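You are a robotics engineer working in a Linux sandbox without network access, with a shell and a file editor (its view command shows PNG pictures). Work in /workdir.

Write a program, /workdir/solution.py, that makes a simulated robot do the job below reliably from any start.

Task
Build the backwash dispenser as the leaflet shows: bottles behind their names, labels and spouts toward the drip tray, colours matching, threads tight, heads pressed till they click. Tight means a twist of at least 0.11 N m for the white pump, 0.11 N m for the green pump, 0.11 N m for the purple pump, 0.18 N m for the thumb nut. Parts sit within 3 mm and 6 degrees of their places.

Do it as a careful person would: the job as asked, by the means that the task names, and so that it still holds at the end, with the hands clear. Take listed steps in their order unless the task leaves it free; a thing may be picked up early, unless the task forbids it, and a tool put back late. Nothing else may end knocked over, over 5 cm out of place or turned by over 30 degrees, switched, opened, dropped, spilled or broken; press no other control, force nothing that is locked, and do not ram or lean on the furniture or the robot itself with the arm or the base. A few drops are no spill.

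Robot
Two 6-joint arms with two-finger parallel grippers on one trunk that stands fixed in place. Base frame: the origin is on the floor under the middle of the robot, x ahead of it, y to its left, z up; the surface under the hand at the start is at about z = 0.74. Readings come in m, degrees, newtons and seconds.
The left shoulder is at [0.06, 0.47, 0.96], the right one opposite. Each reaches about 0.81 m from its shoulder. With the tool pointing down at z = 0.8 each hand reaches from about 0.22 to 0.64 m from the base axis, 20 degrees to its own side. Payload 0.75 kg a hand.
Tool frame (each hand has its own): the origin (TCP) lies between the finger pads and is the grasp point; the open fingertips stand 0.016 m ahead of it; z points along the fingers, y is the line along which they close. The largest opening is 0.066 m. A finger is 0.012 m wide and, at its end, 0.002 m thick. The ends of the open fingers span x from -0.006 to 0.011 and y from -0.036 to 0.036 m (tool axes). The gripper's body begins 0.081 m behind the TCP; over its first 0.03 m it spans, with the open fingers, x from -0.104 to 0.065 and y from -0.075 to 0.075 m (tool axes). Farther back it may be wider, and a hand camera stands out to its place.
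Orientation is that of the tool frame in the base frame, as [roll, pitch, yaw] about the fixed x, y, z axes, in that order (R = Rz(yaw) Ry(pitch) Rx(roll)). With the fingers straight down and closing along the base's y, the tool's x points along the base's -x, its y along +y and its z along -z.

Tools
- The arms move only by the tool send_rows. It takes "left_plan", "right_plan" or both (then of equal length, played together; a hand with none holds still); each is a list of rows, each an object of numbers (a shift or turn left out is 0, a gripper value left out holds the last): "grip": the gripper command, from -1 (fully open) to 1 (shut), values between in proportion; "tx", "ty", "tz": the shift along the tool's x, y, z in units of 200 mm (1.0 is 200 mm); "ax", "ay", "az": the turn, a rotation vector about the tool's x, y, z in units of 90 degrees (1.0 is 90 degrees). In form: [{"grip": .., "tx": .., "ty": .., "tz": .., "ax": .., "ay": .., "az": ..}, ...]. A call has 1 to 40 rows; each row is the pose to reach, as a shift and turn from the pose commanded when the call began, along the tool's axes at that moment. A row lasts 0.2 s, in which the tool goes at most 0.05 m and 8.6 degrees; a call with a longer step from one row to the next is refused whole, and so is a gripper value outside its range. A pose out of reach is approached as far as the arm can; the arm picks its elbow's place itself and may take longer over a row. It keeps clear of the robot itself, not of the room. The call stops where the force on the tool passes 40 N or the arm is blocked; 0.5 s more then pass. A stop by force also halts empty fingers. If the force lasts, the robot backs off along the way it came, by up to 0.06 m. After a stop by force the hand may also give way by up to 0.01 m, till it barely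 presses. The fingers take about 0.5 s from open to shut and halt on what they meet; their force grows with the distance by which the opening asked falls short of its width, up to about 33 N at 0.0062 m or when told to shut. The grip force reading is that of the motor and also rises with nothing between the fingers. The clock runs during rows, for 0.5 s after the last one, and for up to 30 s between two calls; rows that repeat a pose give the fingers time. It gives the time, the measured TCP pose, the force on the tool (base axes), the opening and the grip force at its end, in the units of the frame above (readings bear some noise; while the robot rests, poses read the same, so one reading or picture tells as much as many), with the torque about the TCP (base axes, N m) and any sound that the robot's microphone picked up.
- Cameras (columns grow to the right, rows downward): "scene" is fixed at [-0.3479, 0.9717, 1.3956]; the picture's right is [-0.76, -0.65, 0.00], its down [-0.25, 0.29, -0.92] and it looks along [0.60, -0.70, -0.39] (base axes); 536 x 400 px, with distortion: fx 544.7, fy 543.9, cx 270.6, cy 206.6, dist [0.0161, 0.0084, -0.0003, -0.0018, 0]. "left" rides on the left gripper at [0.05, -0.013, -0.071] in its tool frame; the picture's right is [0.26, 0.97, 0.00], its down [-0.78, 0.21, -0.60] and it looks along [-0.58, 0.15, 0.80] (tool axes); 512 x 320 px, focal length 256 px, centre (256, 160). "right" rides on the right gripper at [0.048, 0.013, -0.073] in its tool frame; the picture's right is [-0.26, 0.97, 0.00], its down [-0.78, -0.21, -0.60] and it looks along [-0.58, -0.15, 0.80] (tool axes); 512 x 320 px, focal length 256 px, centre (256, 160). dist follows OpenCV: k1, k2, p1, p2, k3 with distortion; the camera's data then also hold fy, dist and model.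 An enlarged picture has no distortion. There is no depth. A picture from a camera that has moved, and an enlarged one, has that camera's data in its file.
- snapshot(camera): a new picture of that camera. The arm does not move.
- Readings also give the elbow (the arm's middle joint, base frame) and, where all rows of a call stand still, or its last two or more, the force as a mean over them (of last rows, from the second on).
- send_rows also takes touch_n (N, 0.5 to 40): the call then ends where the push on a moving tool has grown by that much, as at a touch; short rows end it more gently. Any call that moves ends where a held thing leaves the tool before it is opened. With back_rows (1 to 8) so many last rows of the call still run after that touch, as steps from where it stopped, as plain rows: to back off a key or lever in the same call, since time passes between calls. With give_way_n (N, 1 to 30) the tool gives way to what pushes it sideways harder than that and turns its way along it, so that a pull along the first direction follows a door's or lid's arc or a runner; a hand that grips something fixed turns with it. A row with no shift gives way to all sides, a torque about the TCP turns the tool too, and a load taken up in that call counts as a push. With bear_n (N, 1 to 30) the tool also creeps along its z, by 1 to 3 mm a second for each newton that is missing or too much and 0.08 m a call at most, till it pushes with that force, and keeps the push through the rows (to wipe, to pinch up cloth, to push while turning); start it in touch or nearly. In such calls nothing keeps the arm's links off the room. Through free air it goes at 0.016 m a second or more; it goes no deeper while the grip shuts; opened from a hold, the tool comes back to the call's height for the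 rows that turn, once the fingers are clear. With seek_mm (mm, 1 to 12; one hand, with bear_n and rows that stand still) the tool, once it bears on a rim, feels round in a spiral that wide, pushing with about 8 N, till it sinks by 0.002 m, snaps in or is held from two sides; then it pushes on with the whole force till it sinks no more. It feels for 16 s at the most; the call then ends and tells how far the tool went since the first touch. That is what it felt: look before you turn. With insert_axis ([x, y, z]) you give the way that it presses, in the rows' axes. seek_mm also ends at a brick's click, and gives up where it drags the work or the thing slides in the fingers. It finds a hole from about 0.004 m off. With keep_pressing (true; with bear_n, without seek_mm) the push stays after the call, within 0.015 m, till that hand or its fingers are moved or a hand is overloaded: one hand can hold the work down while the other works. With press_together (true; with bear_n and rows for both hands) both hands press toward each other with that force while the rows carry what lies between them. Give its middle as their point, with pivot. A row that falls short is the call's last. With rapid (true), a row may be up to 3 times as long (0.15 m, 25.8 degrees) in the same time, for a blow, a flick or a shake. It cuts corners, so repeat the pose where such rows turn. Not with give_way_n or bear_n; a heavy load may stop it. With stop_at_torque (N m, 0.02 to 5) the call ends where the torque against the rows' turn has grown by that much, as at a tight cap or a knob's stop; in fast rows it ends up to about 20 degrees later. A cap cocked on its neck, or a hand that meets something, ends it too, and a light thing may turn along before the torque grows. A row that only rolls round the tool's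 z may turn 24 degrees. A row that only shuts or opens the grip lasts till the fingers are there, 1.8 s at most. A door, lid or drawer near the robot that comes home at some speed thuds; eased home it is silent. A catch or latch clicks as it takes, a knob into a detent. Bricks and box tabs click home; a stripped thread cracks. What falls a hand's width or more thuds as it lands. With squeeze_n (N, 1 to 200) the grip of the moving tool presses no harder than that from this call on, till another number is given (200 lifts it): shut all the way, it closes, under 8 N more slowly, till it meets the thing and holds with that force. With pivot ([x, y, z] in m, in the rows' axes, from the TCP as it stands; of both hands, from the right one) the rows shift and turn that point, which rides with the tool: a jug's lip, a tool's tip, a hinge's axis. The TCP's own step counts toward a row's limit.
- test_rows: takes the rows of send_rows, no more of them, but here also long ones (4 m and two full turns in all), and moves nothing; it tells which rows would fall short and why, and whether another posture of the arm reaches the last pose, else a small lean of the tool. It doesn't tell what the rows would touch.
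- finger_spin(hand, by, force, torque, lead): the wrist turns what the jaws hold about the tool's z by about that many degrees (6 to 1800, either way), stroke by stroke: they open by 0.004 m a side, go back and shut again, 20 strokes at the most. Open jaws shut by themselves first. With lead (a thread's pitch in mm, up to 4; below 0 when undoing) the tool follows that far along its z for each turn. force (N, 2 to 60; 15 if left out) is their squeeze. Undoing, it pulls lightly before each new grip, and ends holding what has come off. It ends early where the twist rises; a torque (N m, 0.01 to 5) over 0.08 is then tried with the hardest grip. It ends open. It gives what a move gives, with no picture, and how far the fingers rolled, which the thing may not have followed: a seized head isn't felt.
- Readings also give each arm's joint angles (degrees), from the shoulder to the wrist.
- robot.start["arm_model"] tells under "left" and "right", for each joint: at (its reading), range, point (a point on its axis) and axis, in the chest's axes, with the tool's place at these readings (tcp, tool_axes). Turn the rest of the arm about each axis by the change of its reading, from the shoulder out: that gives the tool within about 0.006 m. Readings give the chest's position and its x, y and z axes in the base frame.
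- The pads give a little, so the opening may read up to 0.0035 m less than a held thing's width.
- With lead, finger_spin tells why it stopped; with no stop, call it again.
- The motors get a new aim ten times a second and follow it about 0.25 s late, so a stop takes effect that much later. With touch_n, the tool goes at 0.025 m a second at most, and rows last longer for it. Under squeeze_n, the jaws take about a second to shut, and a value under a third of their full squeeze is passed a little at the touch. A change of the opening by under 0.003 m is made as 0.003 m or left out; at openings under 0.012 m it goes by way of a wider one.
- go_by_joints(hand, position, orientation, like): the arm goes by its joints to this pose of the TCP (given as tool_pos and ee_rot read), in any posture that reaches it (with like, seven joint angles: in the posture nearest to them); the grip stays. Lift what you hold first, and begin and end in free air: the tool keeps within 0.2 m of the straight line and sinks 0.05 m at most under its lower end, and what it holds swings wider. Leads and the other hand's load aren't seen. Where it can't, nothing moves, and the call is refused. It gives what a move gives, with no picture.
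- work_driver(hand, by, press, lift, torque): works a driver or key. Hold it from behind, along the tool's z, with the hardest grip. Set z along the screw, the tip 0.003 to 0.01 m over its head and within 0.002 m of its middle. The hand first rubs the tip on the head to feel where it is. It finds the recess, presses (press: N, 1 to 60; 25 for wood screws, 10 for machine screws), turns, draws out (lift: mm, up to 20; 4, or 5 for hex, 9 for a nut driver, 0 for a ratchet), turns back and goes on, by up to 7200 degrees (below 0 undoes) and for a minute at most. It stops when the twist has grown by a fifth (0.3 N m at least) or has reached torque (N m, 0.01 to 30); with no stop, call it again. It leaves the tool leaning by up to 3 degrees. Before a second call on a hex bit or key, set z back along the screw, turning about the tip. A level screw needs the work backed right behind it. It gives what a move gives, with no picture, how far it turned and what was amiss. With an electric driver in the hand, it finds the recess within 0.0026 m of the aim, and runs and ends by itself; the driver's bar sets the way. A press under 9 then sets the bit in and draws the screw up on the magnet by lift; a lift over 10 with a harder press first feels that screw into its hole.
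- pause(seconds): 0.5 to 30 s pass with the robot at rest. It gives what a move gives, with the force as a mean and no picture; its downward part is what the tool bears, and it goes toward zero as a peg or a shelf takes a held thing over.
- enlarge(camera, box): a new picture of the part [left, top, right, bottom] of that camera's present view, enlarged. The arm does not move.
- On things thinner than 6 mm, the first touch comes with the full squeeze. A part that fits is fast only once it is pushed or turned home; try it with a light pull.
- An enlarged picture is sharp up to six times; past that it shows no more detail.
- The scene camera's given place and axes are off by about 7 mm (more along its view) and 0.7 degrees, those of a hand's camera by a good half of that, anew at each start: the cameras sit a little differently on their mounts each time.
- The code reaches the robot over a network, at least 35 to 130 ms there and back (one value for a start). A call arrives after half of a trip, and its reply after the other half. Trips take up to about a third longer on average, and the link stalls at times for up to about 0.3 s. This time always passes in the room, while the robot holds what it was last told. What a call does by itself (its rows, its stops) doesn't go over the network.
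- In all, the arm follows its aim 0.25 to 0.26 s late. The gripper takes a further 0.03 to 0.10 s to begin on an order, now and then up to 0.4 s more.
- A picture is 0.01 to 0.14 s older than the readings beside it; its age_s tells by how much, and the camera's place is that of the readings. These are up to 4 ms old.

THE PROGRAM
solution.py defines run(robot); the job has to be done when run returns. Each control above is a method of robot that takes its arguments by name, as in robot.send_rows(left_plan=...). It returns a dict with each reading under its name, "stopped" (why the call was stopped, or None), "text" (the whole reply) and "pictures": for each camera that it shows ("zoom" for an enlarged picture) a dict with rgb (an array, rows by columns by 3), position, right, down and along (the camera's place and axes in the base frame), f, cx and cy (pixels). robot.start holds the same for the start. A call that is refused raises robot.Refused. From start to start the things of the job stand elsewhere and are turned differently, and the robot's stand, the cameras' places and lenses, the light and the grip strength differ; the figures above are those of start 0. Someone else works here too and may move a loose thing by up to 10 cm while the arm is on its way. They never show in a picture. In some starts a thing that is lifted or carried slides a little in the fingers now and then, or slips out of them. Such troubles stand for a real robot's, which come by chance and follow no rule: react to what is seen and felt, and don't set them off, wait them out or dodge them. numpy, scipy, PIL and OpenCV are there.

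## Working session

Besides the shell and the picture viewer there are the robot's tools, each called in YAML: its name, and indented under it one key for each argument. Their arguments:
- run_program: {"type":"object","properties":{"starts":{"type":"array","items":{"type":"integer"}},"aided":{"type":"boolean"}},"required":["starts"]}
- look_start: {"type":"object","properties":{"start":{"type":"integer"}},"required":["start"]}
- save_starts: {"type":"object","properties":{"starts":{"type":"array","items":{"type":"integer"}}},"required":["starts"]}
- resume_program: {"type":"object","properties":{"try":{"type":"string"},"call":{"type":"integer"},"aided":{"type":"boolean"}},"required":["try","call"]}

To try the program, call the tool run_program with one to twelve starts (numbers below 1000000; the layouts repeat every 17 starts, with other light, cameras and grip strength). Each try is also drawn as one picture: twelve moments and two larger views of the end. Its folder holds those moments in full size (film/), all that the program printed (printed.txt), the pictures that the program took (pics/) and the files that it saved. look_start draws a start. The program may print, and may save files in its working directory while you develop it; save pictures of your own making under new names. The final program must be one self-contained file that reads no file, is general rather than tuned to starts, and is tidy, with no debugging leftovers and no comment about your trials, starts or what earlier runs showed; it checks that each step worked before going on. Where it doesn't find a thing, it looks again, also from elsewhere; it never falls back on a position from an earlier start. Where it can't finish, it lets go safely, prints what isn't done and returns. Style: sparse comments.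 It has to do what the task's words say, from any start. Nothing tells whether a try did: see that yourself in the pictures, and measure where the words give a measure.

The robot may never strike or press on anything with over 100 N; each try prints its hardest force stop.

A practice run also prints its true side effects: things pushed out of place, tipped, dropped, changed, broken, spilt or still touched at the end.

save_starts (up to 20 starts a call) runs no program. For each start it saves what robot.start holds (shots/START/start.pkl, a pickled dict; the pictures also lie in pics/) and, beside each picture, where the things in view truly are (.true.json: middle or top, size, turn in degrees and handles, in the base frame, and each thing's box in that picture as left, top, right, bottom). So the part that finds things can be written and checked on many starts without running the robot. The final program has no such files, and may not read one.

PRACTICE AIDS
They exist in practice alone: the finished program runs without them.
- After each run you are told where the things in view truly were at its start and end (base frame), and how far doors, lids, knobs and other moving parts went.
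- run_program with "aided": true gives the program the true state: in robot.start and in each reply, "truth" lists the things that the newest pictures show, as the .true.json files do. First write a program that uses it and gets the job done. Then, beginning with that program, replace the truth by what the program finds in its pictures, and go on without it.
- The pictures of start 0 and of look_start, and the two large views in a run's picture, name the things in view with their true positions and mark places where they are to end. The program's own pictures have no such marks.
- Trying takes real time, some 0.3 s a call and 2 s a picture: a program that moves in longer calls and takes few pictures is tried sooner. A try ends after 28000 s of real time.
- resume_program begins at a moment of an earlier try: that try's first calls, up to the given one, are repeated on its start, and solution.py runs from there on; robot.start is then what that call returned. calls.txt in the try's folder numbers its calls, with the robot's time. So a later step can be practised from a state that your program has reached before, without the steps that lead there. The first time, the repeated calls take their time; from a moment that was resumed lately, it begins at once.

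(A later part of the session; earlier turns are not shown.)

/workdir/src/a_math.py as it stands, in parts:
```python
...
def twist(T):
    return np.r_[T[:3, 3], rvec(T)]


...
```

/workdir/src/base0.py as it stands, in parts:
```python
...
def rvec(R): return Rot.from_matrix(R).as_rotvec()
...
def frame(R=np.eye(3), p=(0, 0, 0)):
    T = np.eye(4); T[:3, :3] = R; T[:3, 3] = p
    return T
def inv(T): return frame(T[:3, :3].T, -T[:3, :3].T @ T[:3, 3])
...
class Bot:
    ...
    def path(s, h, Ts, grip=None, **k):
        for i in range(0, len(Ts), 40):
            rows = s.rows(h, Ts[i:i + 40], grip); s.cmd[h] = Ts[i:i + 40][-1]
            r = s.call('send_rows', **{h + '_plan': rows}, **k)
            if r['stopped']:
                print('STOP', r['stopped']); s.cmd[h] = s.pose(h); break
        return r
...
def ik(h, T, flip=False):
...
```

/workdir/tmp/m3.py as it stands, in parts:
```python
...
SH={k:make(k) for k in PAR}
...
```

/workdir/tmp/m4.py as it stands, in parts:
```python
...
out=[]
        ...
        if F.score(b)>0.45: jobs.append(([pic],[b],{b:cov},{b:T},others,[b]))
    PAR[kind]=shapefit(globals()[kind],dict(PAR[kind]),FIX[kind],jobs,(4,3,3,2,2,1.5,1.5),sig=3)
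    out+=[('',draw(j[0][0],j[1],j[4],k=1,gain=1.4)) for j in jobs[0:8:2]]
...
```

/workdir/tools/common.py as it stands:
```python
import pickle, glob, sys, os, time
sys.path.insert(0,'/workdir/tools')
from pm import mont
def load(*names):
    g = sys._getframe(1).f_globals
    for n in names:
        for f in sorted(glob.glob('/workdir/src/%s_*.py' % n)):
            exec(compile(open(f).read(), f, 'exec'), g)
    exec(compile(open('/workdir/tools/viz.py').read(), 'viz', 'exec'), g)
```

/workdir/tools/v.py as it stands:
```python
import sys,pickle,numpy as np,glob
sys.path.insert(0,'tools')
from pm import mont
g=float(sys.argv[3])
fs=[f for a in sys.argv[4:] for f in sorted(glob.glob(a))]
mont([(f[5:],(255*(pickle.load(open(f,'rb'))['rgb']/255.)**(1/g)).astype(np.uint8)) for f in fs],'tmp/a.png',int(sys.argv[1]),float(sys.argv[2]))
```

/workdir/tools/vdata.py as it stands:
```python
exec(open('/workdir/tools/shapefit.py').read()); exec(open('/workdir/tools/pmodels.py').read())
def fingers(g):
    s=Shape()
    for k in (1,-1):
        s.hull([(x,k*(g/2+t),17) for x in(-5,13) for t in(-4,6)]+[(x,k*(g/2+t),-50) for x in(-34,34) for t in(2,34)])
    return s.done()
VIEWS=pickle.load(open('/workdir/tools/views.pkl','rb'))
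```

View /workdir/tmp/a.png

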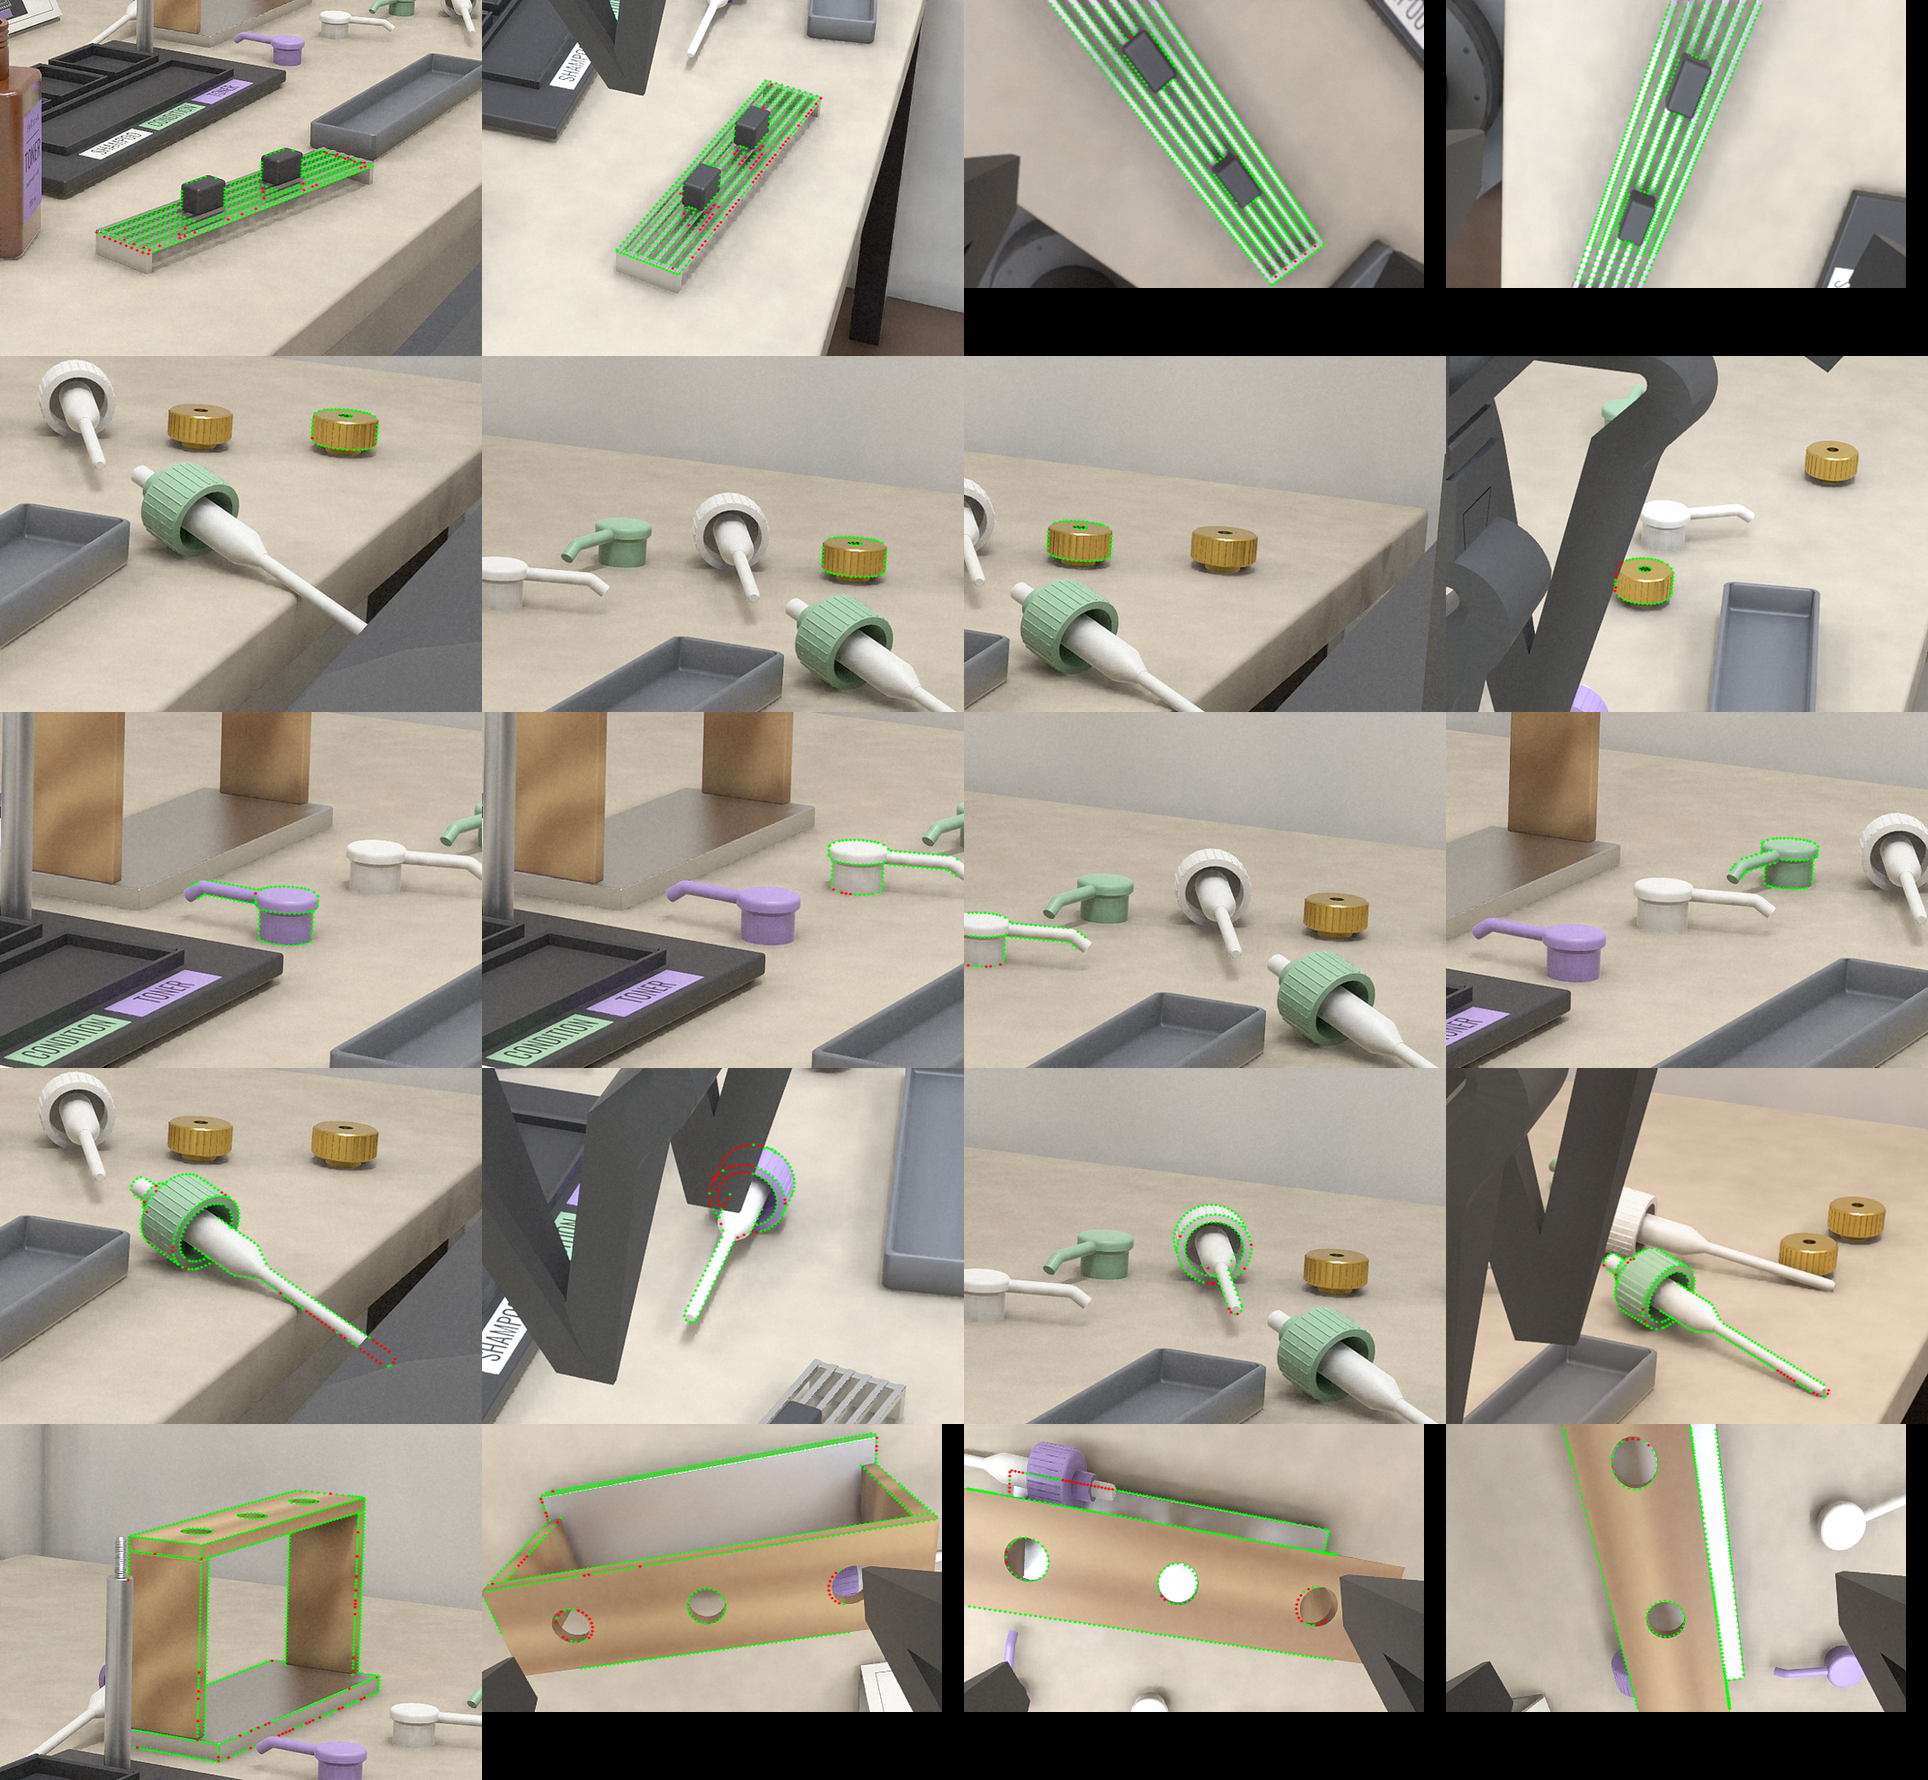

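```bash
cd /workdir && python - <<'E'
import pickle
P=pickle.load(open('tools/par.pkl','rb')); P['stand'].update(h=8,row=36,pitch=70,pin=27.2,wall=2.7,rim=16,t0=-48.2,t1=0.2,ty=106.2,trim=12,py=128,sh=104.5,pr=6.2,sr=2.7); P['holder'].update(hp=60,b=9); pickle.dump(P,open('tools/par.pkl','wb'))
E
sed -i 's/(4,3,3,2,2,1.5,1.5)/(1.5,)*8/; s/bottle=\[.w.\]/bottle=[]/' tmp/m4.py && python tmp/m4.py stand bottle tray holder && python tmp/m3.py | cut -c1-200 | tail -3
cat > tmp/m5.py <<'E'
import sys; sys.path.insert(0,'tools')
from common import *; load('a','b','d'); exec(open('tools/vdata.py').read())
for rec in VIEWS[2:5]:
  for h in ('left','right'):
    print(rec['dir'],h)
    for v in rec['views']:
        if v['cam']==h and v['score']>0.7 and v['seen']>80:
            E=inv(v['H'])@v['C']@inv(v['C0'])@v['H']; d=twist(E); q=np.delete(v['read'][h+'_joint angles'],2)
            print('%-10s'%v['files'][0].split('_')[-1][:-4][:10],np.round(d[:3]*1000,1),np.round(d[3:]/DEG,1),'world',np.round(v['H'][:3,:3]@d[:3]*1000),np.round(v['H'][:3,:3]@d[3:]/DEG,1),q.round().astype(int))
E
python tmp/m5.py
```

```text
stand n 40 score [0.44 0.79 0.92 0.96] h=8.47(0.11), row=36.06(0.04), pitch=70.20(0.03), pin=27.25(0.02), wall=2.58(0.02), rim=16.83(0.12), t0=-47.93(0.04), t1=-0.13(0.04), ty=107.24(0.06), trim=11.73(0.11), n0=-72.51(0.03), n1=-55.73(0.03), nw=31.48(0.03), py=128.58(0.06), pr=6.29(0.02), sh=104.77(0.17), sr=2.64(0.05)
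bottle n 25 score [0.8  0.84 0.95 0.98] w=26.10(0.05), h=93.74(0.10), r=9.11(0.18), nr=12.45(0.04), tr=12.28(0.03), mr=8.79(0.04), lw=18.27(0.07), l0=17.32(0.15), l1=77.82(0.10), sh=92.17(0.11), fr=3.24(0.25), tw=24.71(0.07)
tray n 25 score [0.69 0.78 0.93 0.97] w=23.24(0.04), wall=2.74(0.05), r=2.54(0.16)
holder n 31 score [0.49 0.89 0.95 0.96] w=34.84(0.05), b=9.37(0.10), uw=21.81(0.02), u0=86.92(0.10), u1=94.21(0.08), t0=105.24(0.08), hp=61.59(0.08), hr=8.29(0.03)
runs/006_start16 vl0:0.76 vl0z:0.83 vl1:0.85 vl2:0.83 vl3:0.85 vl4:0.76 vl5:0.78 vl6:0.92 vl7:0.82 vr0:0.90 vr1:0.89 vr2:0.84 vr3:0.88 vr4:0.81 vr5:0.82 vr6:0.87 vr7:0.70
runs/006_start6 vl0:0.83 vl1:0.85 vl2:0.88 vl3:0.87 vl4:0.80 vl5:0.80 vl6:0.92 vl7:0.87 vr0:0.82 vr1:0.86 vr1z:0.88 vr2:0.77 vr3:0.86 vr4:0.62 vr5:0.77 vr6:0.32 vr7:0.77
runs/006_start7 vl0:0.88 vl1:0.85 vl2:0.85 vl3:0.89 vl4:0.80 vl5:0.84 vl6:0.91 vl7:0.88 vr0:0.84 vr1:0.89 vr2:0.85 vr3:0.88 vr4:0.85 vr5:0.84 vr6:0.92 vr7:0.77
runs/005_start9 left
standL1    [ 3.5 -2.1  0.1] [ 2.1 -0.3 -4.3] world [-4. -0. -1.] [-2.5  1.1  3.9] [45 37 55 -2 79 15]
standL2    [2.7 0.4 0.7] [ 1.8  1.1 -3.7] world [-3.  0. -1.] [-2.4  1.1  3.4] [50 51 29 -7 93 49]
standL3    [ 0.1 -6.  -1.1] [-2.5 -0.7 -5.2] world [2. 6. 0.] [-3.6  2.8  3.6] [  37   32   61    2   63 -163]
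standL4    [-4.9 -3.3 -2. ] [-1.1  0.9 -5.7] world [-0.  6. -0.] [-3.6  2.4  4. ] [ 42  19  85  -1  41 162]
standL5    [ 2.8 -4.2 -1.3] [-0.9 -2.4 -5.1] world [-2.  5. -0.] [-3.6  1.9  3.9] [ 34  25  73   3  62 -97]
standL6    [-0.4 -0.  -1.3] [-0.1  1.8 -4.5] world [-0.  1.  1.] [-2.4  2.2  3.6] [47 32 58 -3 70 98]
bar0       [-0.1 -1.8 -2.2] [ 2.5  0.1 -3.9] world [ 0. -2.  2.] [-2.4  0.2  3.9] [12 34 58  1 88 12]
bar1       [ 0.6 -1.7 -1.7] [-2.  -1.2 -4.7] world [-0.  2.  2.] [-3.4  0.5  4. ] [   8   30   67   -1   70 -152]
bar2       [-0.2 -3.5 -2.8] [-0.7 -2.7 -3.7] world [-4. -0.  3.] [-2.6 -0.6  3.7] [  5  42  44   1  95 -86]
grid0      [ 2.1 -4.1 -0.6] [ 1.1  1.4 -4.5] world [-2. -4.  1.] [-1.1  1.4  4.6] [50 14 91  0 76 50]
grid1      [-1.7 -3.9  2.3] [-1.1 -2.6 -5. ] world [-2.  3. -3.] [-3.2  2.1  4.3] [  48    6  102  -12   62 -108]
grid2      [ 0.1  0.9 -1.1] [ 2.4 -2.6 -4.5] world [1. 0. 1.] [-2.5  2.5  4.5] [ 40   9  97   0  74 -50]
refill0    [ 2.  -3.3 -3.1] [ 2.3  0.2 -4. ] world [-2. -3.  3.] [-2.2  0.2  4.1] [18  7 92  1 82 17]
refill1    [ 0.2 -1.5 -3.9] [-1.9 -1.2 -4.7] world [-1.  2.  4.] [-3.3  0.6  4. ] [  12    3   98   -2   66 -147]
refill2    [-1.3 -3.  -2.3] [-0.2 -2.8 -4.1] world [-3. -1.  2.] [-2.7 -0.1  4.2] [  8  11  86   1  84 -83]
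runs/005_start9 right
standR4    [-3.1 -0.1  9.3] [-1.4 -0.3 -4.5] world [ 1.  3. -9.] [-3.2 -1.7  3. ] [  46   31   67   -5   48 -152]
standR6    [-3.3  2.6 10. ] [-0.6  1.3 -3.8] world [ -1.   3. -10.] [-2.2 -1.1  3.1] [ 43  42  43  -1  75 -88]
driptray0  [-3.7  6.9  7.7] [ 1.7 -2.  -3.5] world [ 4.  7. -8.] [-1.7 -2.   3.5] [57 27 74  0 79 57]
driptray1  [17.8  4.3  3.6] [-0.3 -4.8 -4.3] world [19.  2.  1.] [-2.9  4.5  3.6] [  58   26   78  -14   70 -138]
driptray2  [-4.9  0.   5.8] [ 0.6  1.4 -3.8] world [-0.  5. -6.] [-1.4 -0.5  3.8] [ 50  24  81   0  76 -40]
thumbnut2  [ 0.1 -4.3 -1.1] [-2.2  2.  -4. ] world [ 4. -0.  1.] [-2.   2.1  4.1] [  5 -17 132   1  65 -86]
greenpump0 [-4.6  4.9  6.6] [ 1.1 -2.2 -4. ] world [ 5.  5. -7.] [-1.1 -2.2  4. ] [ 57   3 110   0  67  57]
greenpump2 [-6.6  0.2  1.5] [ 0.6  1.8 -3.9] world [-0.  7. -1.] [-1.8 -0.6  3.9] [ 48   0 114   0  66 -43]
whitepumph [-4.   4.   5.6] [ 1.8 -1.5 -3.9] world [ 4.  4. -6.] [-1.8 -1.5  3.9] [32 18 89  0 73 32]
whitepumph [-1.8 -2.6  5.4] [-3.2  0.5 -4.4] world [-1.  2. -6.] [-3.9 -1.5  3.6] [  32   16   92   -9   59 -164]
whitepumph [-4.7  0.1  5.7] [ 0.2  2.1 -3.9] world [-0.  5. -6.] [-2.  -0.2  3.9] [ 24  18  88   0  74 -67]
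pumpholder [-3.4  4.6  7.5] [ 2.1 -1.2 -2.9] world [ 3.  5. -8.] [-2.  -1.2  3. ] [25 41 42  0 98 25]
pumpholder [-2.8 -0.4  6.4] [-2.9 -0.2 -3.7] world [-1. -1. -7.] [-3.6 -0.8  2.9] [  25   37   50   -6   80 -174]
pumpholder [-5.5  3.2  8. ] [ 0.3  2.1 -2.7] world [-3.  5. -8.] [-2.  -0.3  2.8] [ 19  45  34   0 101 -72]
runs/006_start0 left
vl1        [-2.3  1.9 -3.6] [ 1.3  3.3 -1. ] world [2. 2. 4.] [-2.1  2.9  1. ] [ 39 -10  97   0  93  54]
vl2        [-4.8  2.6 -1.6] [-0.3  3.2 -0.6] world [4. 4. 2.] [-0.5  3.2  0.6] [ 60  26  52   0 102  75]
vl3        [-2.3  2.7 -2.9] [ 3.3  1.7 -1.9] world [3. 1. 3.] [-1.7  3.6  1.3] [42 18 78  0 74  2]
vl4        [-1.6  1.1 -0.9] [ 3.4 -1.8 -2. ] world [ 1. -1.  1.] [-2.2  3.5  1.3] [ 27  17  78  -1  72 -62]
vl5        [-6.2 -7.5  0.2] [-1.  -1.9 -2.8] world [-4.  7. -6.] [-2.1  2.6  1.1] [  26   28   56    0   57 -159]
vl6        [-6.4 -1.5 -3.5] [-0.6 -1.3 -2.2] world [-7. -0. -1.] [-2.1  1.2  1. ] [   4   28   55    2   58 -161]
vl7        [-6.2  1.1 -1.8] [-1.  -1.9 -2.3] world [-6. -3. -0.] [-2.1  1.6  1.6] [   7   -6  102    0   64 -158]
runs/006_start0 right
vr0        [-0.2 -6.1  3.1] [ 2.  -1.2  0.8] world [-1. -6. -3.] [-2.3 -0.6 -0.8] [ -8 -22 109   1  93   7]
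vr1        [-1.3  5.5  4.1] [ 0.4 -2.5  0.6] world [ 3.  5. -4.] [-1.  -2.4 -0.6] [40 -9 97  0 93 54]
vr2        [1.6 9.2 7.9] [-0.4 -2.4  0.9] world [ 1.  9. -8.] [-0.2 -2.4 -0.9] [ 60  27  52   0 102  75]
vr3        [-1.8  1.6  6.1] [ 2.2 -1.2 -0.7] world [ 1.  3. -6.] [-1.  -2.3  0.4] [42 19 77  0 75  3]
vr4        [-0.   0.6  7.6] [ 2.8  1.2 -0.4] world [ 1.  1. -8.] [-1.3 -2.8 -0.1] [ 27  17  77  -2  72 -62]
vr5        [ 7.4 -1.7 11.4] [-0.8  1.  -0.2] world [12.  5. -4.] [-0.6 -1.  -0.5] [  26   28   54   -1   58 -158]
vr6        [ 0.1 -8.5  0.9] [-1.6  2.7 -1.3] world [2. 8. 1.] [-2.5 -2.2 -0.6] [   4   29   54    1   58 -161]
vr7        [ 3.5 -3.7  0.8] [-1.8  2.6 -0.7] world [4. 3. 1.] [-2.5 -2.  -0.2] [   7   -6  101    0   65 -158]
runs/006_start1 left
vl0        [-0.8 -9.4 -2.8] [5.  0.5 1.9] world [ 3. -9.  3.] [-5.  -0.8 -1.8] [ -8 -22 109   1  93   7]
vl1        [ 5.2 -3.9 -2.1] [3.6 3.5 2. ] world [-4. -5.  2.] [-4.4  2.5 -2. ] [40 -9 97  0 92 55]
vl1z       [ 5.6 -4.6 -3.6] [3.5 3.6 1.8] world [-4. -6.  4.] [-4.3  2.5 -1.9] [40 -9 97  0 92 55]
vl2        [ 3.1 -1.6  0.3] [1.8 3.9 2.6] world [-3. -2. -0.] [-2.7  3.3 -2.6] [ 60  27  52   0 102  75]
vl3        [ 5.8 -0.  -0.1] [ 5.4 -0.8  0.8] world [-4.  4. -1.] [-4.5  2.7 -1.6] [42 19 76  0 76  2]
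vl4        [ 4.8 -3.4  0.5] [ 2.6 -4.2  0.5] world [-3.  5. -2.] [-4.   2.5 -1.6] [ 28  18  77  -2  72 -62]
vl5        [  3.4 -14.3   3.9] [-2.8 -1.8 -0.8] world [ 7. 13. -4.] [-2.5  1.9 -1.5] [  26   29   53    0   58 -159]
vl6        [ 2.1 -5.7 -1.2] [-1.6 -0.8 -0.1] world [-0.  6.  1.] [-1.4  0.3 -1.1] [   4   29   54    1   57 -160]
vl7        [ 3.8 -0.5 -5.2] [-2.2 -1.4  0.1] world [2. 2. 6.] [-2.3  0.8 -1. ] [   6   -5  100    0   65 -159]
runs/006_start1 right
vr1        [ 9.8  5.9 -3.7] [ 1.1 -3.2 -2.1] world [-8.  8.  4.] [-1.8 -2.8  2.1] [40 -9 97 -1 93 54]
vr2        [6.1 6.5 2.7] [ 0.3 -3.  -1.9] world [-4.  8. -3.] [-1.1 -2.8  2. ] [ 60  28  52  -1 102  75]
vr3        [3.1 6.  3.2] [ 2.7 -0.7 -3.1] world [-6.  3. -4.] [-2.  -2.6  2.7] [42 20 77 -1 75  2]
vr4        [2.3 3.2 1.1] [ 1.4  1.7 -3. ] world [-3. -2. -2.] [-2.2 -1.6  2.4] [ 28  18  77  -3  72 -62]
vr5        [ 6.5 -4.1  1.8] [-2.   0.2 -3.6] world [6. 4. 3.] [-3.7 -1.1  1.6] [  27   29   54   -2   58 -158]
vr6        [ 3.6 -1.9 -2. ] [-1.3  1.  -3.6] world [2. 1. 4.] [-3.4 -0.8  1.8] [   4   30   53    0   58 -161]
vr7        [ 2.5 -0.7 -6.7] [-2.3  1.9 -3.4] world [ 0. -0.  7.] [-3.7 -1.3  2.2] [   7   -5  101   -1   64 -158]
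```

```bash
cd /workdir && cat > tmp/m6.py <<'E'
import sys; sys.path.insert(0,'tools')
from common import *; load('a','b','d'); exec(open('tools/vdata.py').read())
B={}; exec(open('src/base0.py').read(),B)
def jac(h,q):
    Rz,Ry,Rx=B['Rz'],B['Ry'],B['Rx']; S=B['SH'][h]
    A=Rz(q[0])@Ry(q[1]); e=S+A@[.06,0,.3]; F=A@Ry(q[2]-90); w=e+F[:,0]*.3; G=F@Rx(q[3]); K=G@Ry(q[4]); p=w+K[:,0]*.2
    ax=np.array([EZ,A[:,1],A[:,1],F[:,0],G[:,1],K[:,0]]); pt=np.array([S,S,e,w,w,w])
    return np.cross(ax,p-pt).T,ax.T
R={}
for rec in VIEWS:
  for h in ('left','right'):
    V=[v for v in rec['views'] if v['cam']==h and v['score']>0.76 and v['seen']>120]
    if len(V)<6: continue
    Jp=[];Jr=[];dp=[];dr=[]
    for v in V:
        T=v['C']@inv(v['C0'])@v['H']; q=np.delete(v['read'][h+'_joint angles'],2)*([-1,1,1,-1,1,-1] if h=='left' else 1)
        a,b=jac(h,q); Jp.append(a);Jr.append(b); dp.append(T[:3,3]-v['H'][:3,3]); dr.append(rvec(T[:3,:3]@v['H'][:3,:3].T))
    def fit(A,y,name):
        A=np.vstack(A);y=np.concatenate(y); x=np.linalg.solve(A.T@A+1e-3*np.eye(A.shape[1]),A.T@y); r=y-A@x; s=np.sqrt(r@r/max(len(y)-np.linalg.matrix_rank(A,1e-2),1)); R.setdefault(name,[]).append(s); return x,s
    I=np.eye(3)
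    x,s=fit(Jr,np.array(dr)/DEG,'rj'); fit([I]*len(V),np.array(dr)/DEG,'rc'); fit([np.c_[j,I] for j in Jr],np.array(dr)/DEG,'rjc'); fit([np.c_[j,v['H'][:3,:2]] for j,v in zip(Jr,V)],np.array(dr)/DEG,'rjt'); fit([np.c_[j,j[:,1]*p[2,1],j[:,4]*p[2,4]] for j,p in zip(Jr,Jp)],np.array(dr)/DEG,'rjg')
    y,t=fit(Jp,np.array(dp)*1000,'pj'); fit([I]*len(V),np.array(dp)*1000,'pc'); z,u=fit([np.c_[j,v['H'][:3,:3]] for j,v in zip(Jp,V)],np.array(dp)*1000,'pjt'); fit([np.c_[I,v['H'][:3,:3]] for j,v in zip(Jp,V)],np.array(dp)*1000,'pct'); fit([v['H'][:3,:3] for v in V],np.array(dp)*1000,'pt')
    print(rec['dir'][5:],h[0],len(V),x,'%.2f'%s,z[:6]/1000/DEG,z[6:],'%.1f'%u)
print({k:round(float(np.median(v)),2) for k,v in R.items()})
E
python tmp/m6.py
```

```text
005_start2 l 12 [-0.45 -0.7  -0.7   3.91  4.44 -0.76] 0.37 [ 0.2   1.07 -1.63  0.81  2.37 -0.  ] [-1.24 -1.54 -1.97] 2.5
005_start2 r 13 [ 2.68 -2.59 -2.59 -1.76  6.12  2.57] 0.78 [-0.18  1.14 -0.47 -0.04  0.55 -0.  ] [-1.76 -1.11 -1.51] 3.1
005_start5 l 15 [-0.97  0.3   0.3   3.38 -0.65 -0.23] 0.34 [-0.94  0.57 -0.58  2.12 -0.12 -0.  ] [-2.5  -1.64  0.62] 1.8
005_start5 r 10 [ 0.56 -0.87 -0.87 -2.41  1.67 -4.11] 0.45 [ 0.6   0.94  0.12 -0.87 -1.24  0.  ] [ 4.43 -1.55 -9.66] 1.4
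005_start9 l 11 [ 0.52  0.38  0.38 -2.66 -1.15 -3.33] 0.38 [ 0.9   0.48  0.12 -2.33 -0.    0.  ] [ 0.95 -1.63 -6.  ] 1.5
005_start9 r 14 [-0.94  2.1   2.1  -1.81 -3.45 -4.07] 1.08 [ 0.85  1.43 -2.21 -2.03  1.73 -0.  ] [-1.53  2.99  5.51] 3.4
006_start0 l 7 [ 2.39  1.45  1.45 -3.39 -1.53  1.29] 0.38 [ 1.02  0.45  0.02 -2.14  0.46 -0.  ] [-4.2   1.8  -5.75] 1.5
006_start0 r 7 [ 0.3  -0.34 -0.34 -2.44 -0.67  0.65] 0.48 [ 0.63  0.38  0.99 -0.91 -2.69  0.  ] [ 2.82  0.01 -2.34] 3.5
006_start1 l 8 [ 2.37  3.24  3.24 -5.03 -6.77  4.14] 0.57 [ 1.61  0.78 -0.25 -3.61  0.39 -0.  ] [ 3.2  -2.04 -5.2 ] 2.2
006_start1 r 7 [ 1.23 -1.2  -1.2  -3.    1.93 -1.08] 0.39 [ 0.01  0.31  0.32  1.16 -0.92 -0.  ] [ 5.48  1.67 -4.6 ] 2.9
006_start12 l 8 [-0.52 -1.87 -1.87  2.11  2.39 -0.79] 0.39 [-1.06  0.19  2.36  2.01 -3.65 -0.  ] [-3.13  2.06 -2.57] 2.4
006_start12 r 6 [ 1.01  0.29  0.29 -0.59 -0.01 -2.57] 0.25 [-0.52  0.23 -0.72  1.43  0.82  0.  ] [-5.06  4.65  4.51] 1.8
006_start13 r 7 [ 0.66  0.51  0.51 -2.11 -0.87 -1.1 ] 0.16 [ 0.6   0.28  0.81 -0.96 -1.58 -0.  ] [ 8.92  0.43 -9.83] 1.1
006_start15 r 6 [-0.27 -0.98 -0.98 -0.31  1.28  2.09] 0.43 [-0.04  0.35  1.    0.69 -1.69  0.  ] [ 3.69  1.67 -6.92] 2.3
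006_start16 l 8 [ 1.19  0.09  0.09 -0.34 -0.44  4.23] 0.46 [-0.64 -0.43  0.36  1.43  0.04  0.  ] [ 0.45 -3.1  -0.43] 3.1
006_start16 r 6 [-0.82 -1.89 -1.89  1.38  3.16  1.26] 0.33 [-0.55  0.21  0.82  2.07 -1.15  0.  ] [ 0.47 -3.81 -2.91] 1.8
006_start6 l 8 [-0.27 -0.27 -0.27  0.15  0.39 -4.5 ] 0.29 [-0.27  0.12  0.08  0.37 -0.09  0.  ] [ 2.41  1.81 -2.34] 2.5
006_start6 r 6 [-0.41 -1.83 -1.83 -0.5   1.95 -1.65] 0.26 [ 0.59 -0.04  0.63 -0.7  -1.15 -0.  ] [-3.04  1.91 -6.54] 1.5
006_start7 l 8 [ 1.66  0.29  0.29 -3.91 -0.75 -1.35] 0.37 [ 0.86 -0.01  0.73 -2.59 -0.75  0.  ] [-5.03  2.93  1.15] 2.1
006_start7 r 7 [ 1.5   0.42  0.42 -4.43 -1.12 -5.52] 0.43 [ 1.87  0.31  1.27 -4.4  -2.69 -0.  ] [-1.42 -1.82 -9.72] 2.2
{'rj': 0.39, 'rc': 0.76, 'rjc': 0.38, 'rjt': 0.32, 'rjg': 0.36, 'pj': 3.14, 'pc': 3.36, 'pjt': 2.21, 'pct': 2.37, 'pt': 2.62}
```

```bash
cd /workdir && cat >> tmp/m6.py <<'E'
print()
RES=[];XS=[]
for rec in VIEWS:
  log=pickle.load(open(rec['dir']+'/log.pkl','rb'))
  for h in ('left','right'):
    V=[v for v in rec['views'] if v['cam']==h and v['score']>0.78 and v['seen']>150]
    if len(V)<6: continue
    sg=np.array([-1,1,1,-1,1,-1]) if h=='left' else 1
    A=[];y=[]
    for v in V:
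        n=int(v['files'][0].split('/p')[-1][:4]); Q=np.array([np.delete(l[2][h+'_joint angles'],2)*sg for l in log if l[0]<=n and h+'_joint angles' in l[2]]); q=Q[-1]
        s=np.array([next((np.sign(q[j]-p[j]) for p in Q[::-1] if abs(q[j]-p[j])>1.5),0) for j in range(6)])
        T=v['C']@inv(v['C0'])@v['H']; a,b=jac(h,q); J=np.r_[a,b]; Rh=v['H'][:3,:3]
        A.append(np.c_[J*DEG,np.r_[Rh,0*Rh]*MM,np.r_[np.cross(Rh.T,v['H'][:3,3]-v['C0'][:3,3]).T,Rh]*DEG,(J*-a[2])[:,1:5]*DEG,J*s*DEG]); y.append(np.r_[T[:3,3]-v['H'][:3,3],rvec(T[:3,:3]@Rh.T)])
    w=np.tile([1/1.5e-3]*3+[1/.3/DEG]*3,len(V)); A=np.vstack(A)*w[:,None]; y=np.concatenate(y)*w
    pr=np.r_[[3]*6,[4]*3,[.3]*3,[3]*4,[.5]*6]
    ww=np.ones(len(y))
    for it in range(5):
        x=np.linalg.solve(A.T@(A*ww[:,None])+np.diag(pr**-2.),A.T@(y*ww)); r=y-A@x; ww=np.repeat(1/(1+(r.reshape(-1,6)**2).mean(1)/2),6)
    r=(r/w).reshape(-1,6)/np.r_[[MM]*3,[DEG]*3]; RES+=list(r); XS.append(x)
    print(rec['dir'][5:],h[0],len(V),x[:6].round(1),x[6:9].round(1),x[12:16].round(1),x[16:].round(2))
print(np.median(np.abs(RES),0)*1.48); print(np.mean(XS,0),np.std(XS,0),sep='\n'); print(np.corrcoef(np.array(XS)[:,:6].T))
E
python tmp/m6.py | tail -28
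```

```text
{'rj': 0.39, 'rc': 0.76, 'rjc': 0.38, 'rjt': 0.32, 'rjg': 0.36, 'pj': 3.14, 'pc': 3.36, 'pjt': 2.21, 'pct': 2.37, 'pt': 2.62}

005_start2 l 11 [-0.9  2.5 -2.9  4.   3.7 -1.3] [-1.  -2.6 -2.3] [-1.4  0.9  0.1  1.6] [-0.12 -0.14 -0.08  0.1  -0.07 -0.07]
005_start2 r 11 [ 0.3  1.7 -0.9 -1.4  0.6  0.2] [ 0.  -0.6 -1.4] [-0.7  0.4 -0.2 -1.6] [-0.02  0.09  0.09 -0.07  0.01 -0.07]
005_start5 l 14 [-1.4  0.8 -0.7  3.5 -0.1 -0.7] [-2.4 -1.5  0.1] [-0.1  0.4  0.2 -1.3] [ 0.07  0.03  0.08  0.13  0.08 -0.02]
005_start5 r 10 [ 1.3  0.5 -0.2 -2.6 -0.6 -3.3] [ 3.2 -1.2 -5.5] [ 0.1  0.2 -0.3 -1.9] [ 0.12 -0.04 -0.03  0.09 -0.01 -0.11]
005_start9 l 10 [ 1.  -0.4  0.7 -2.6 -1.1 -2.9] [ 1.2 -1.9 -1.5] [-0.3  1.8  0.5 -0.8] [ 0.05 -0.06 -0.06  0.05  0.04  0.02]
005_start9 r 11 [ 1.   1.  -1.1 -2.4  0.4 -2.1] [-1.7  2.5  3.2] [ 0.1  0.3 -0.1 -0.7] [-0.05  0.05  0.03  0.07 -0.04 -0.02]
006_start0 l 7 [ 1.4  0.7 -0.5 -3.1  1.5  0.3] [-4.8  2.2 -3.4] [-0.2 -0.7  0.1 -0.8] [-0.01  0.01  0.02  0.06 -0.09  0.02]
006_start0 r 7 [ 1.3 -0.4  1.6 -2.7 -2.4  1.5] [ 1.8  1.  -0.9] [ 1.4 -2.3  0.  -0.4] [ 0.13  0.15  0.14 -0.07  0.09  0.21]
006_start1 l 8 [ 2.  -0.1  0.3 -4.6 -0.9  3.7] [ 2.3  0.3 -4.8] [0.3 1.6 0.1 0.1] [ 0.    0.05  0.21 -0.21  0.09  0.07]
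006_start1 r 6 [ 1.4 -0.1  1.3 -2.9 -0.7 -0.9] [4.  3.4 0.4] [ 0.2 -3.3  0.   0.7] [ 0.12  0.01  0.01 -0.02 -0.11  0.03]
006_start12 l 6 [-1.  -0.5  2.1  2.3 -3.8 -1.2] [-4.   1.3 -1.6] [0.8 1.7 0.1 0.5] [-0.04 -0.05  0.19 -0.17  0.58 -0.07]
006_start13 r 6 [ 1.2  0.5  0.1 -2.3  0.4 -0.6] [ 7.   2.1 -3.7] [-0.2 -2.3 -0.   0.1] [ 0.12 -0.03 -0.03 -0.05 -0.12  0.14]
006_start15 r 6 [ 0.4 -0.3  1.3 -0.5 -1.3  2.8] [ 2.5  2.9 -3.3] [ 0.8 -1.5 -0.  -1.4] [ 0.15  0.03 -0.05 -0.09 -0.01  0.14]
006_start16 r 6 [-0.1 -0.8  1.5  1.2 -1.6  1.9] [-0.3 -3.2 -2. ] [ 1.3 -0.8  0.1 -1.6] [ 0.18 -0.14 -0.29 -0.03 -0.11  0.  ]
006_start6 l 8 [-0.1 -0.9  0.9  0.1 -0.5 -4.3] [ 1.8  1.3 -2.9] [ 2.  -1.2  0.1 -0.8] [ 0.02 -0.03  0.01 -0.07  0.08  0.1 ]
006_start7 l 8 [ 1.3 -0.2  1.5 -3.7 -1.2 -1.7] [-4.7  4.  -0.7] [ 0.6 -1.3  0.3 -0.7] [-0.06 -0.04 -0.06 -0.19 -0.04 -0.03]
006_start7 r 6 [ 2.1  1.   0.3 -4.7 -0.7 -4.8] [-2.7 -1.5 -6. ] [-0.4 -1.6  0.  -0.3] [ 0.18 -0.01 -0.04 -0.07  0.03  0.19]
[1.38 1.37 1.36 0.26 0.25 0.13]
[ 0.65  0.29  0.32 -1.34 -0.48 -0.78  0.14  0.49 -2.12 -0.   -0.09 -0.01  0.25 -0.46  0.06 -0.55  0.05 -0.01  0.01 -0.03  0.02  0.03]
[1.01 0.89 1.24 2.59 1.57 2.29 3.2  2.14 2.22 0.24 0.19 0.02 0.8  1.48 0.17 0.9  0.09 0.07 0.11 0.1  0.16 0.09]
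[[ 1.   -0.11  0.19 -0.98 -0.06 -0.01]
 [-0.11  1.   -0.9   0.17  0.8  -0.14]
 [ 0.19 -0.9   1.   -0.26 -0.9   0.15]
 [-0.98  0.17 -0.26  1.    0.16  0.04]
 [-0.06  0.8  -0.9   0.16  1.   -0.11]
 [-0.01 -0.14  0.15  0.04 -0.11  1.  ]]
```

```bash
cd /workdir
cat > tmp/m7.py <<'E'
import numpy as np,pickle,glob
np.set_printoptions(precision=2,suppress=True,linewidth=170)
exec(open('src/base0.py').read())
for d in sorted(glob.glob('runs/00[56]_*'))[:7]:
  log=pickle.load(open(d+'/log.pkl','rb'))
  for h in SH:
    rows=[];prev=None
    for n,name,r,cmd in log:
        if name!='send_rows' or r['stopped']: continue
        qc=ik(h,cmd[h]); q=ik(h,frame(Rot.from_euler('xyz',r[h+'_ee_rot'],degrees=True).as_matrix(),r[h+'_tool_pos']))
        if q is None or qc is None: continue
        if prev is not None and np.abs(qc-prev).max()>1: rows.append((q,qc-q,qc-prev))
        prev=qc
    Q,E,D=map(np.array,zip(*rows)); out=[]
    up=np.radians(Q[:,1]+11.3); fo=np.radians(Q[:,1]+Q[:,2]-90); to=fo+np.radians(Q[:,4])
    for j in range(6):
        m=np.abs(D[:,j])>3; G={1:[np.sin(up),np.cos(fo),np.cos(to)],2:[np.cos(fo),np.cos(to)],4:[np.cos(to)]}.get(j,[1+0*up])
        A=np.c_[np.sign(D[:,j]),np.array(G).T][m]; x=np.linalg.lstsq(A,E[m,j],rcond=None)[0]; out.append('%s %.2f'%(x,np.std(E[m,j]-A@x)))
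    print(d[5:],h[0],' | '.join(out))
print(pickle.load(open('shots/0/start.pkl','rb'))['arm_model']['right']['range'])
import json
for s in range(17):
    T={}
    for f in glob.glob('shots/%d/pics/*.true.json'%s):
        for t in json.load(open(f))['things']: T[t['name']]=t
    print(s,*['%s %s %d'%(k[:9],T[k]['centre'][:2],T[k]['yaw']+90) for k in('dispenser stand','locking bar','drip tray','drip grid','pump holder') if k in T],sep=' | ')
E
python tmp/m7.py
```

```text
005_start2 l [ 0.12 -0.18] 0.34 | [ 0.72 -2.17  0.26  1.24] 0.42 | [-0.08 -0.18  2.64] 1.03 | [0.13 0.52] 0.29 | [-0.02 -1.1 ] 0.32 | [ 0.55 -0.33] 0.35
005_start2 r [0.08 0.3 ] 0.59 | [ 0.58 -0.62 -0.   -0.52] 0.21 | [ 0.14 -0.11  1.  ] 0.34 | [ 0.13 -0.35] 0.38 | [-0.04 -1.37] 0.30 | [0.46 0.43] 0.53
005_start5 l [ 0.16 -0.2 ] 0.24 | [ 0.72 -1.04  0.09  0.15] 0.22 | [ 0.39 -0.31  0.99] 0.41 | [-0.02  0.49] 0.25 | [ 0.08 -0.68] 0.27 | [ 0.41 -0.25] 0.30
005_start5 r [-0.    0.03] 0.30 | [ 0.52 -0.2  -0.12 -0.55] 0.23 | [ 0.42 -0.2   1.51] 0.24 | [ 0.08 -0.45] 0.26 | [ 0.1  -1.31] 0.17 | [0.4  0.35] 0.24
005_start9 l [ 0.12 -0.11] 0.30 | [ 0.67 -1.15  0.18  0.48] 0.16 | [ 0.3  -0.18  0.31] 0.28 | [0.05 0.34] 0.34 | [ 0.08 -0.35] 0.30 | [ 0.46 -0.29] 0.35
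005_start9 r [ 0.08 -0.06] 0.30 | [ 0.62 -0.88 -0.06 -0.38] 0.20 | [0.32 0.06 1.2 ] 0.39 | [0.07 0.07] 0.30 | [-0.08 -2.03] 0.25 | [0.55 0.01] 0.34
006_start0 l [ 0.23 -0.71] 0.52 | [ 0.67 -0.04  0.16 -0.67] 0.20 | [ 0.42 -0.6  -0.23] 0.19 | [-2.24  3.76] 0.00 | [ 0.29 -0.21] 0.39 | [ 0.02 -1.03] 1.60
006_start0 r [0.06 0.33] 0.36 | [ 0.51 -0.64 -0.04 -0.17] 0.14 | [ 0.3  -0.18  0.26] 0.28 | [-0.55 -1.54] 0.00 | [ 0.23 -0.67] 0.23 | [0.3  0.36] 0.63
006_start1 l [ 0.25 -0.41] 0.49 | [ 0.7  -0.62 -0.14 -1.17] 0.18 | [0.47 0.05 1.12] 0.57 | [-0.26  1.44] 0.00 | [ 0.49 -0.95] 0.36 | [ 0.47 -0.34] 0.63
006_start1 r [ 0.14 -0.  ] 0.23 | [ 0.46 -1.35 -0.18 -0.38] 0.25 | [ 0.32 -0.31  0.99] 0.30 | [0.41 0.44] 0.56 | [ 0.38 -0.56] 0.35 | [ 0.52 -0.02] 0.29
006_start12 l [ 0.1 -0.5] 0.47 | [ 0.67 -0.69  0.11 -0.86] 0.08 | [ 0.28 -0.28  0.64] 0.42 | [-1.   2.3] 0.00 | [ 0.27 -0.94] 0.32 | [ 0.29 -0.68] 0.94
006_start12 r [ 0.75 -0.18] 0.88 | [ 0.71 -0.65  0.3  -0.87] 0.18 | [ 0.44 -0.47  0.32] 0.34 | [-1.3  -2.56] 0.00 | [ 0.46 -0.3 ] 0.11 | [0.21 0.88] 1.14
006_start13 l [ 0.18 -0.5 ] 0.39 | [ 0.83 -0.39  0.14 -1.  ] 0.05 | [ 0.42 -0.52  0.44] 0.25 | [-0.44  1.94] 0.00 | [ 0.38 -0.41] 0.27 | [ 0.39 -0.57] 0.71
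006_start13 r [0.71 0.02] 0.77 | [ 0.43 -0.55 -0.06 -0.44] 0.11 | [ 0.12 -0.24 -0.02] 0.50 | [-2.   -3.33] 0.00 | [ 0.3  -0.58] 0.46 | [0.04 1.07] 1.57
[[-175.0, 175.0], [-104.0, 70.0], [0.0, 0.0], [2.0, 178.0], [-175.0, 175.0], [-105.0, 126.0], [-175.0, 175.0]]
0 | dispenser [0.593, -0.007] 3 | locking b [0.669, 0.354] 6 | drip tray [0.426, -0.145] 3 | drip grid [0.395, 0.218] -13 | pump hold [0.664, -0.303] 3
1 | dispenser [0.588, 0.102] 2 | locking b [0.606, 0.432] 4 | drip tray [0.444, -0.038] 4 | drip grid [0.394, 0.212] 6 | pump hold [0.702, -0.184] 4
2 | dispenser [0.574, 0.021] -3 | locking b [0.648, 0.342] -3 | drip tray [0.433, -0.097] 172 | drip grid [0.371, 0.336] 178 | pump hold [0.613, -0.282] -3
3 | dispenser [0.529, -0.031] -3 | locking b [0.576, 0.283] -7 | drip tray [0.391, -0.148] -2 | drip grid [0.285, -0.088] 175 | pump hold [0.57, -0.333] -3
4 | dispenser [0.53, -0.026] -6 | locking b [0.621, 0.284] -20 | drip tray [0.356, -0.161] -11 | drip grid [0.384, 0.208] -13 | pump hold [0.546, -0.321] -11
5 | dispenser [0.537, 0.038] 2 | locking b [0.627, 0.368] 0 | drip tray [0.339, -0.11] 10 | drip grid [0.346, 0.184] -9 | pump hold [0.627, -0.303] 7
6 | dispenser [0.484, -0.035] 1 | locking b [0.523, 0.305] -3 | drip tray [0.302, -0.173] -3 | drip grid [0.277, 0.076] 191 | pump hold [0.497, -0.334] 1
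7 | dispenser [0.532, 0.004] -1 | locking b [0.594, 0.351] -1 | drip tray [0.351, -0.156] 18 | drip grid [0.358, 0.304] -11 | pump hold [0.598, -0.318] 0
8 | dispenser [0.545, 0.077] 6 | locking b [0.539, 0.395] 12 | drip tray [0.405, -0.057] 29 | drip grid [0.326, 0.384] 25 | pump hold [0.634, -0.215] 6
9 | dispenser [0.546, 0.051] -2 | locking b [0.614, 0.373] -2 | drip tray [0.367, -0.073] -2 | drip grid [0.377, 0.164] -14 | pump hold [0.591, -0.251] -2
10 | dispenser [0.545, 0.046] 2 | locking b [0.579, 0.402] -8 | drip tray [0.376, -0.091] 2 | drip grid [0.347, 0.221] -7 | pump hold [0.619, -0.24] 9
11 | dispenser [0.572, -0.075] 3 | locking b [0.6, 0.298] 6 | drip tray [0.427, -0.162] 14 | drip grid [0.386, 0.142] 174 | pump hold [0.669, -0.405] 4
12 | dispenser [0.582, 0.085] 5 | locking b [0.644, 0.402] 12 | drip tray [0.429, -0.061] 22 | drip grid [0.428, 0.167] 4 | pump hold [0.706, -0.193] -4
13 | dispenser [0.536, 0.069] 3 | locking b [0.562, 0.413] 2 | drip tray [0.355, 0.003] 7 | drip grid [0.343, 0.267] 158
14 | dispenser [0.565, 0.016] 6 | locking b [0.584, 0.379] 16 | drip tray [0.419, -0.142] -12 | drip grid [0.34, 0.192] 208 | pump hold [0.652, -0.276] 6
15 | dispenser [0.525, 0.007] -5 | locking b [0.664, 0.34] -5 | drip tray [0.354, -0.126] 155 | drip grid [0.354, 0.179] -26 | pump hold [0.556, -0.315] 4
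16 | dispenser [0.523, 0.013] 0 | locking b [0.582, 0.355] -1 | drip tray [0.341, -0.14] -11 | drip grid [0.362, 0.411] -4 | pump hold [0.601, -0.302] -2
```

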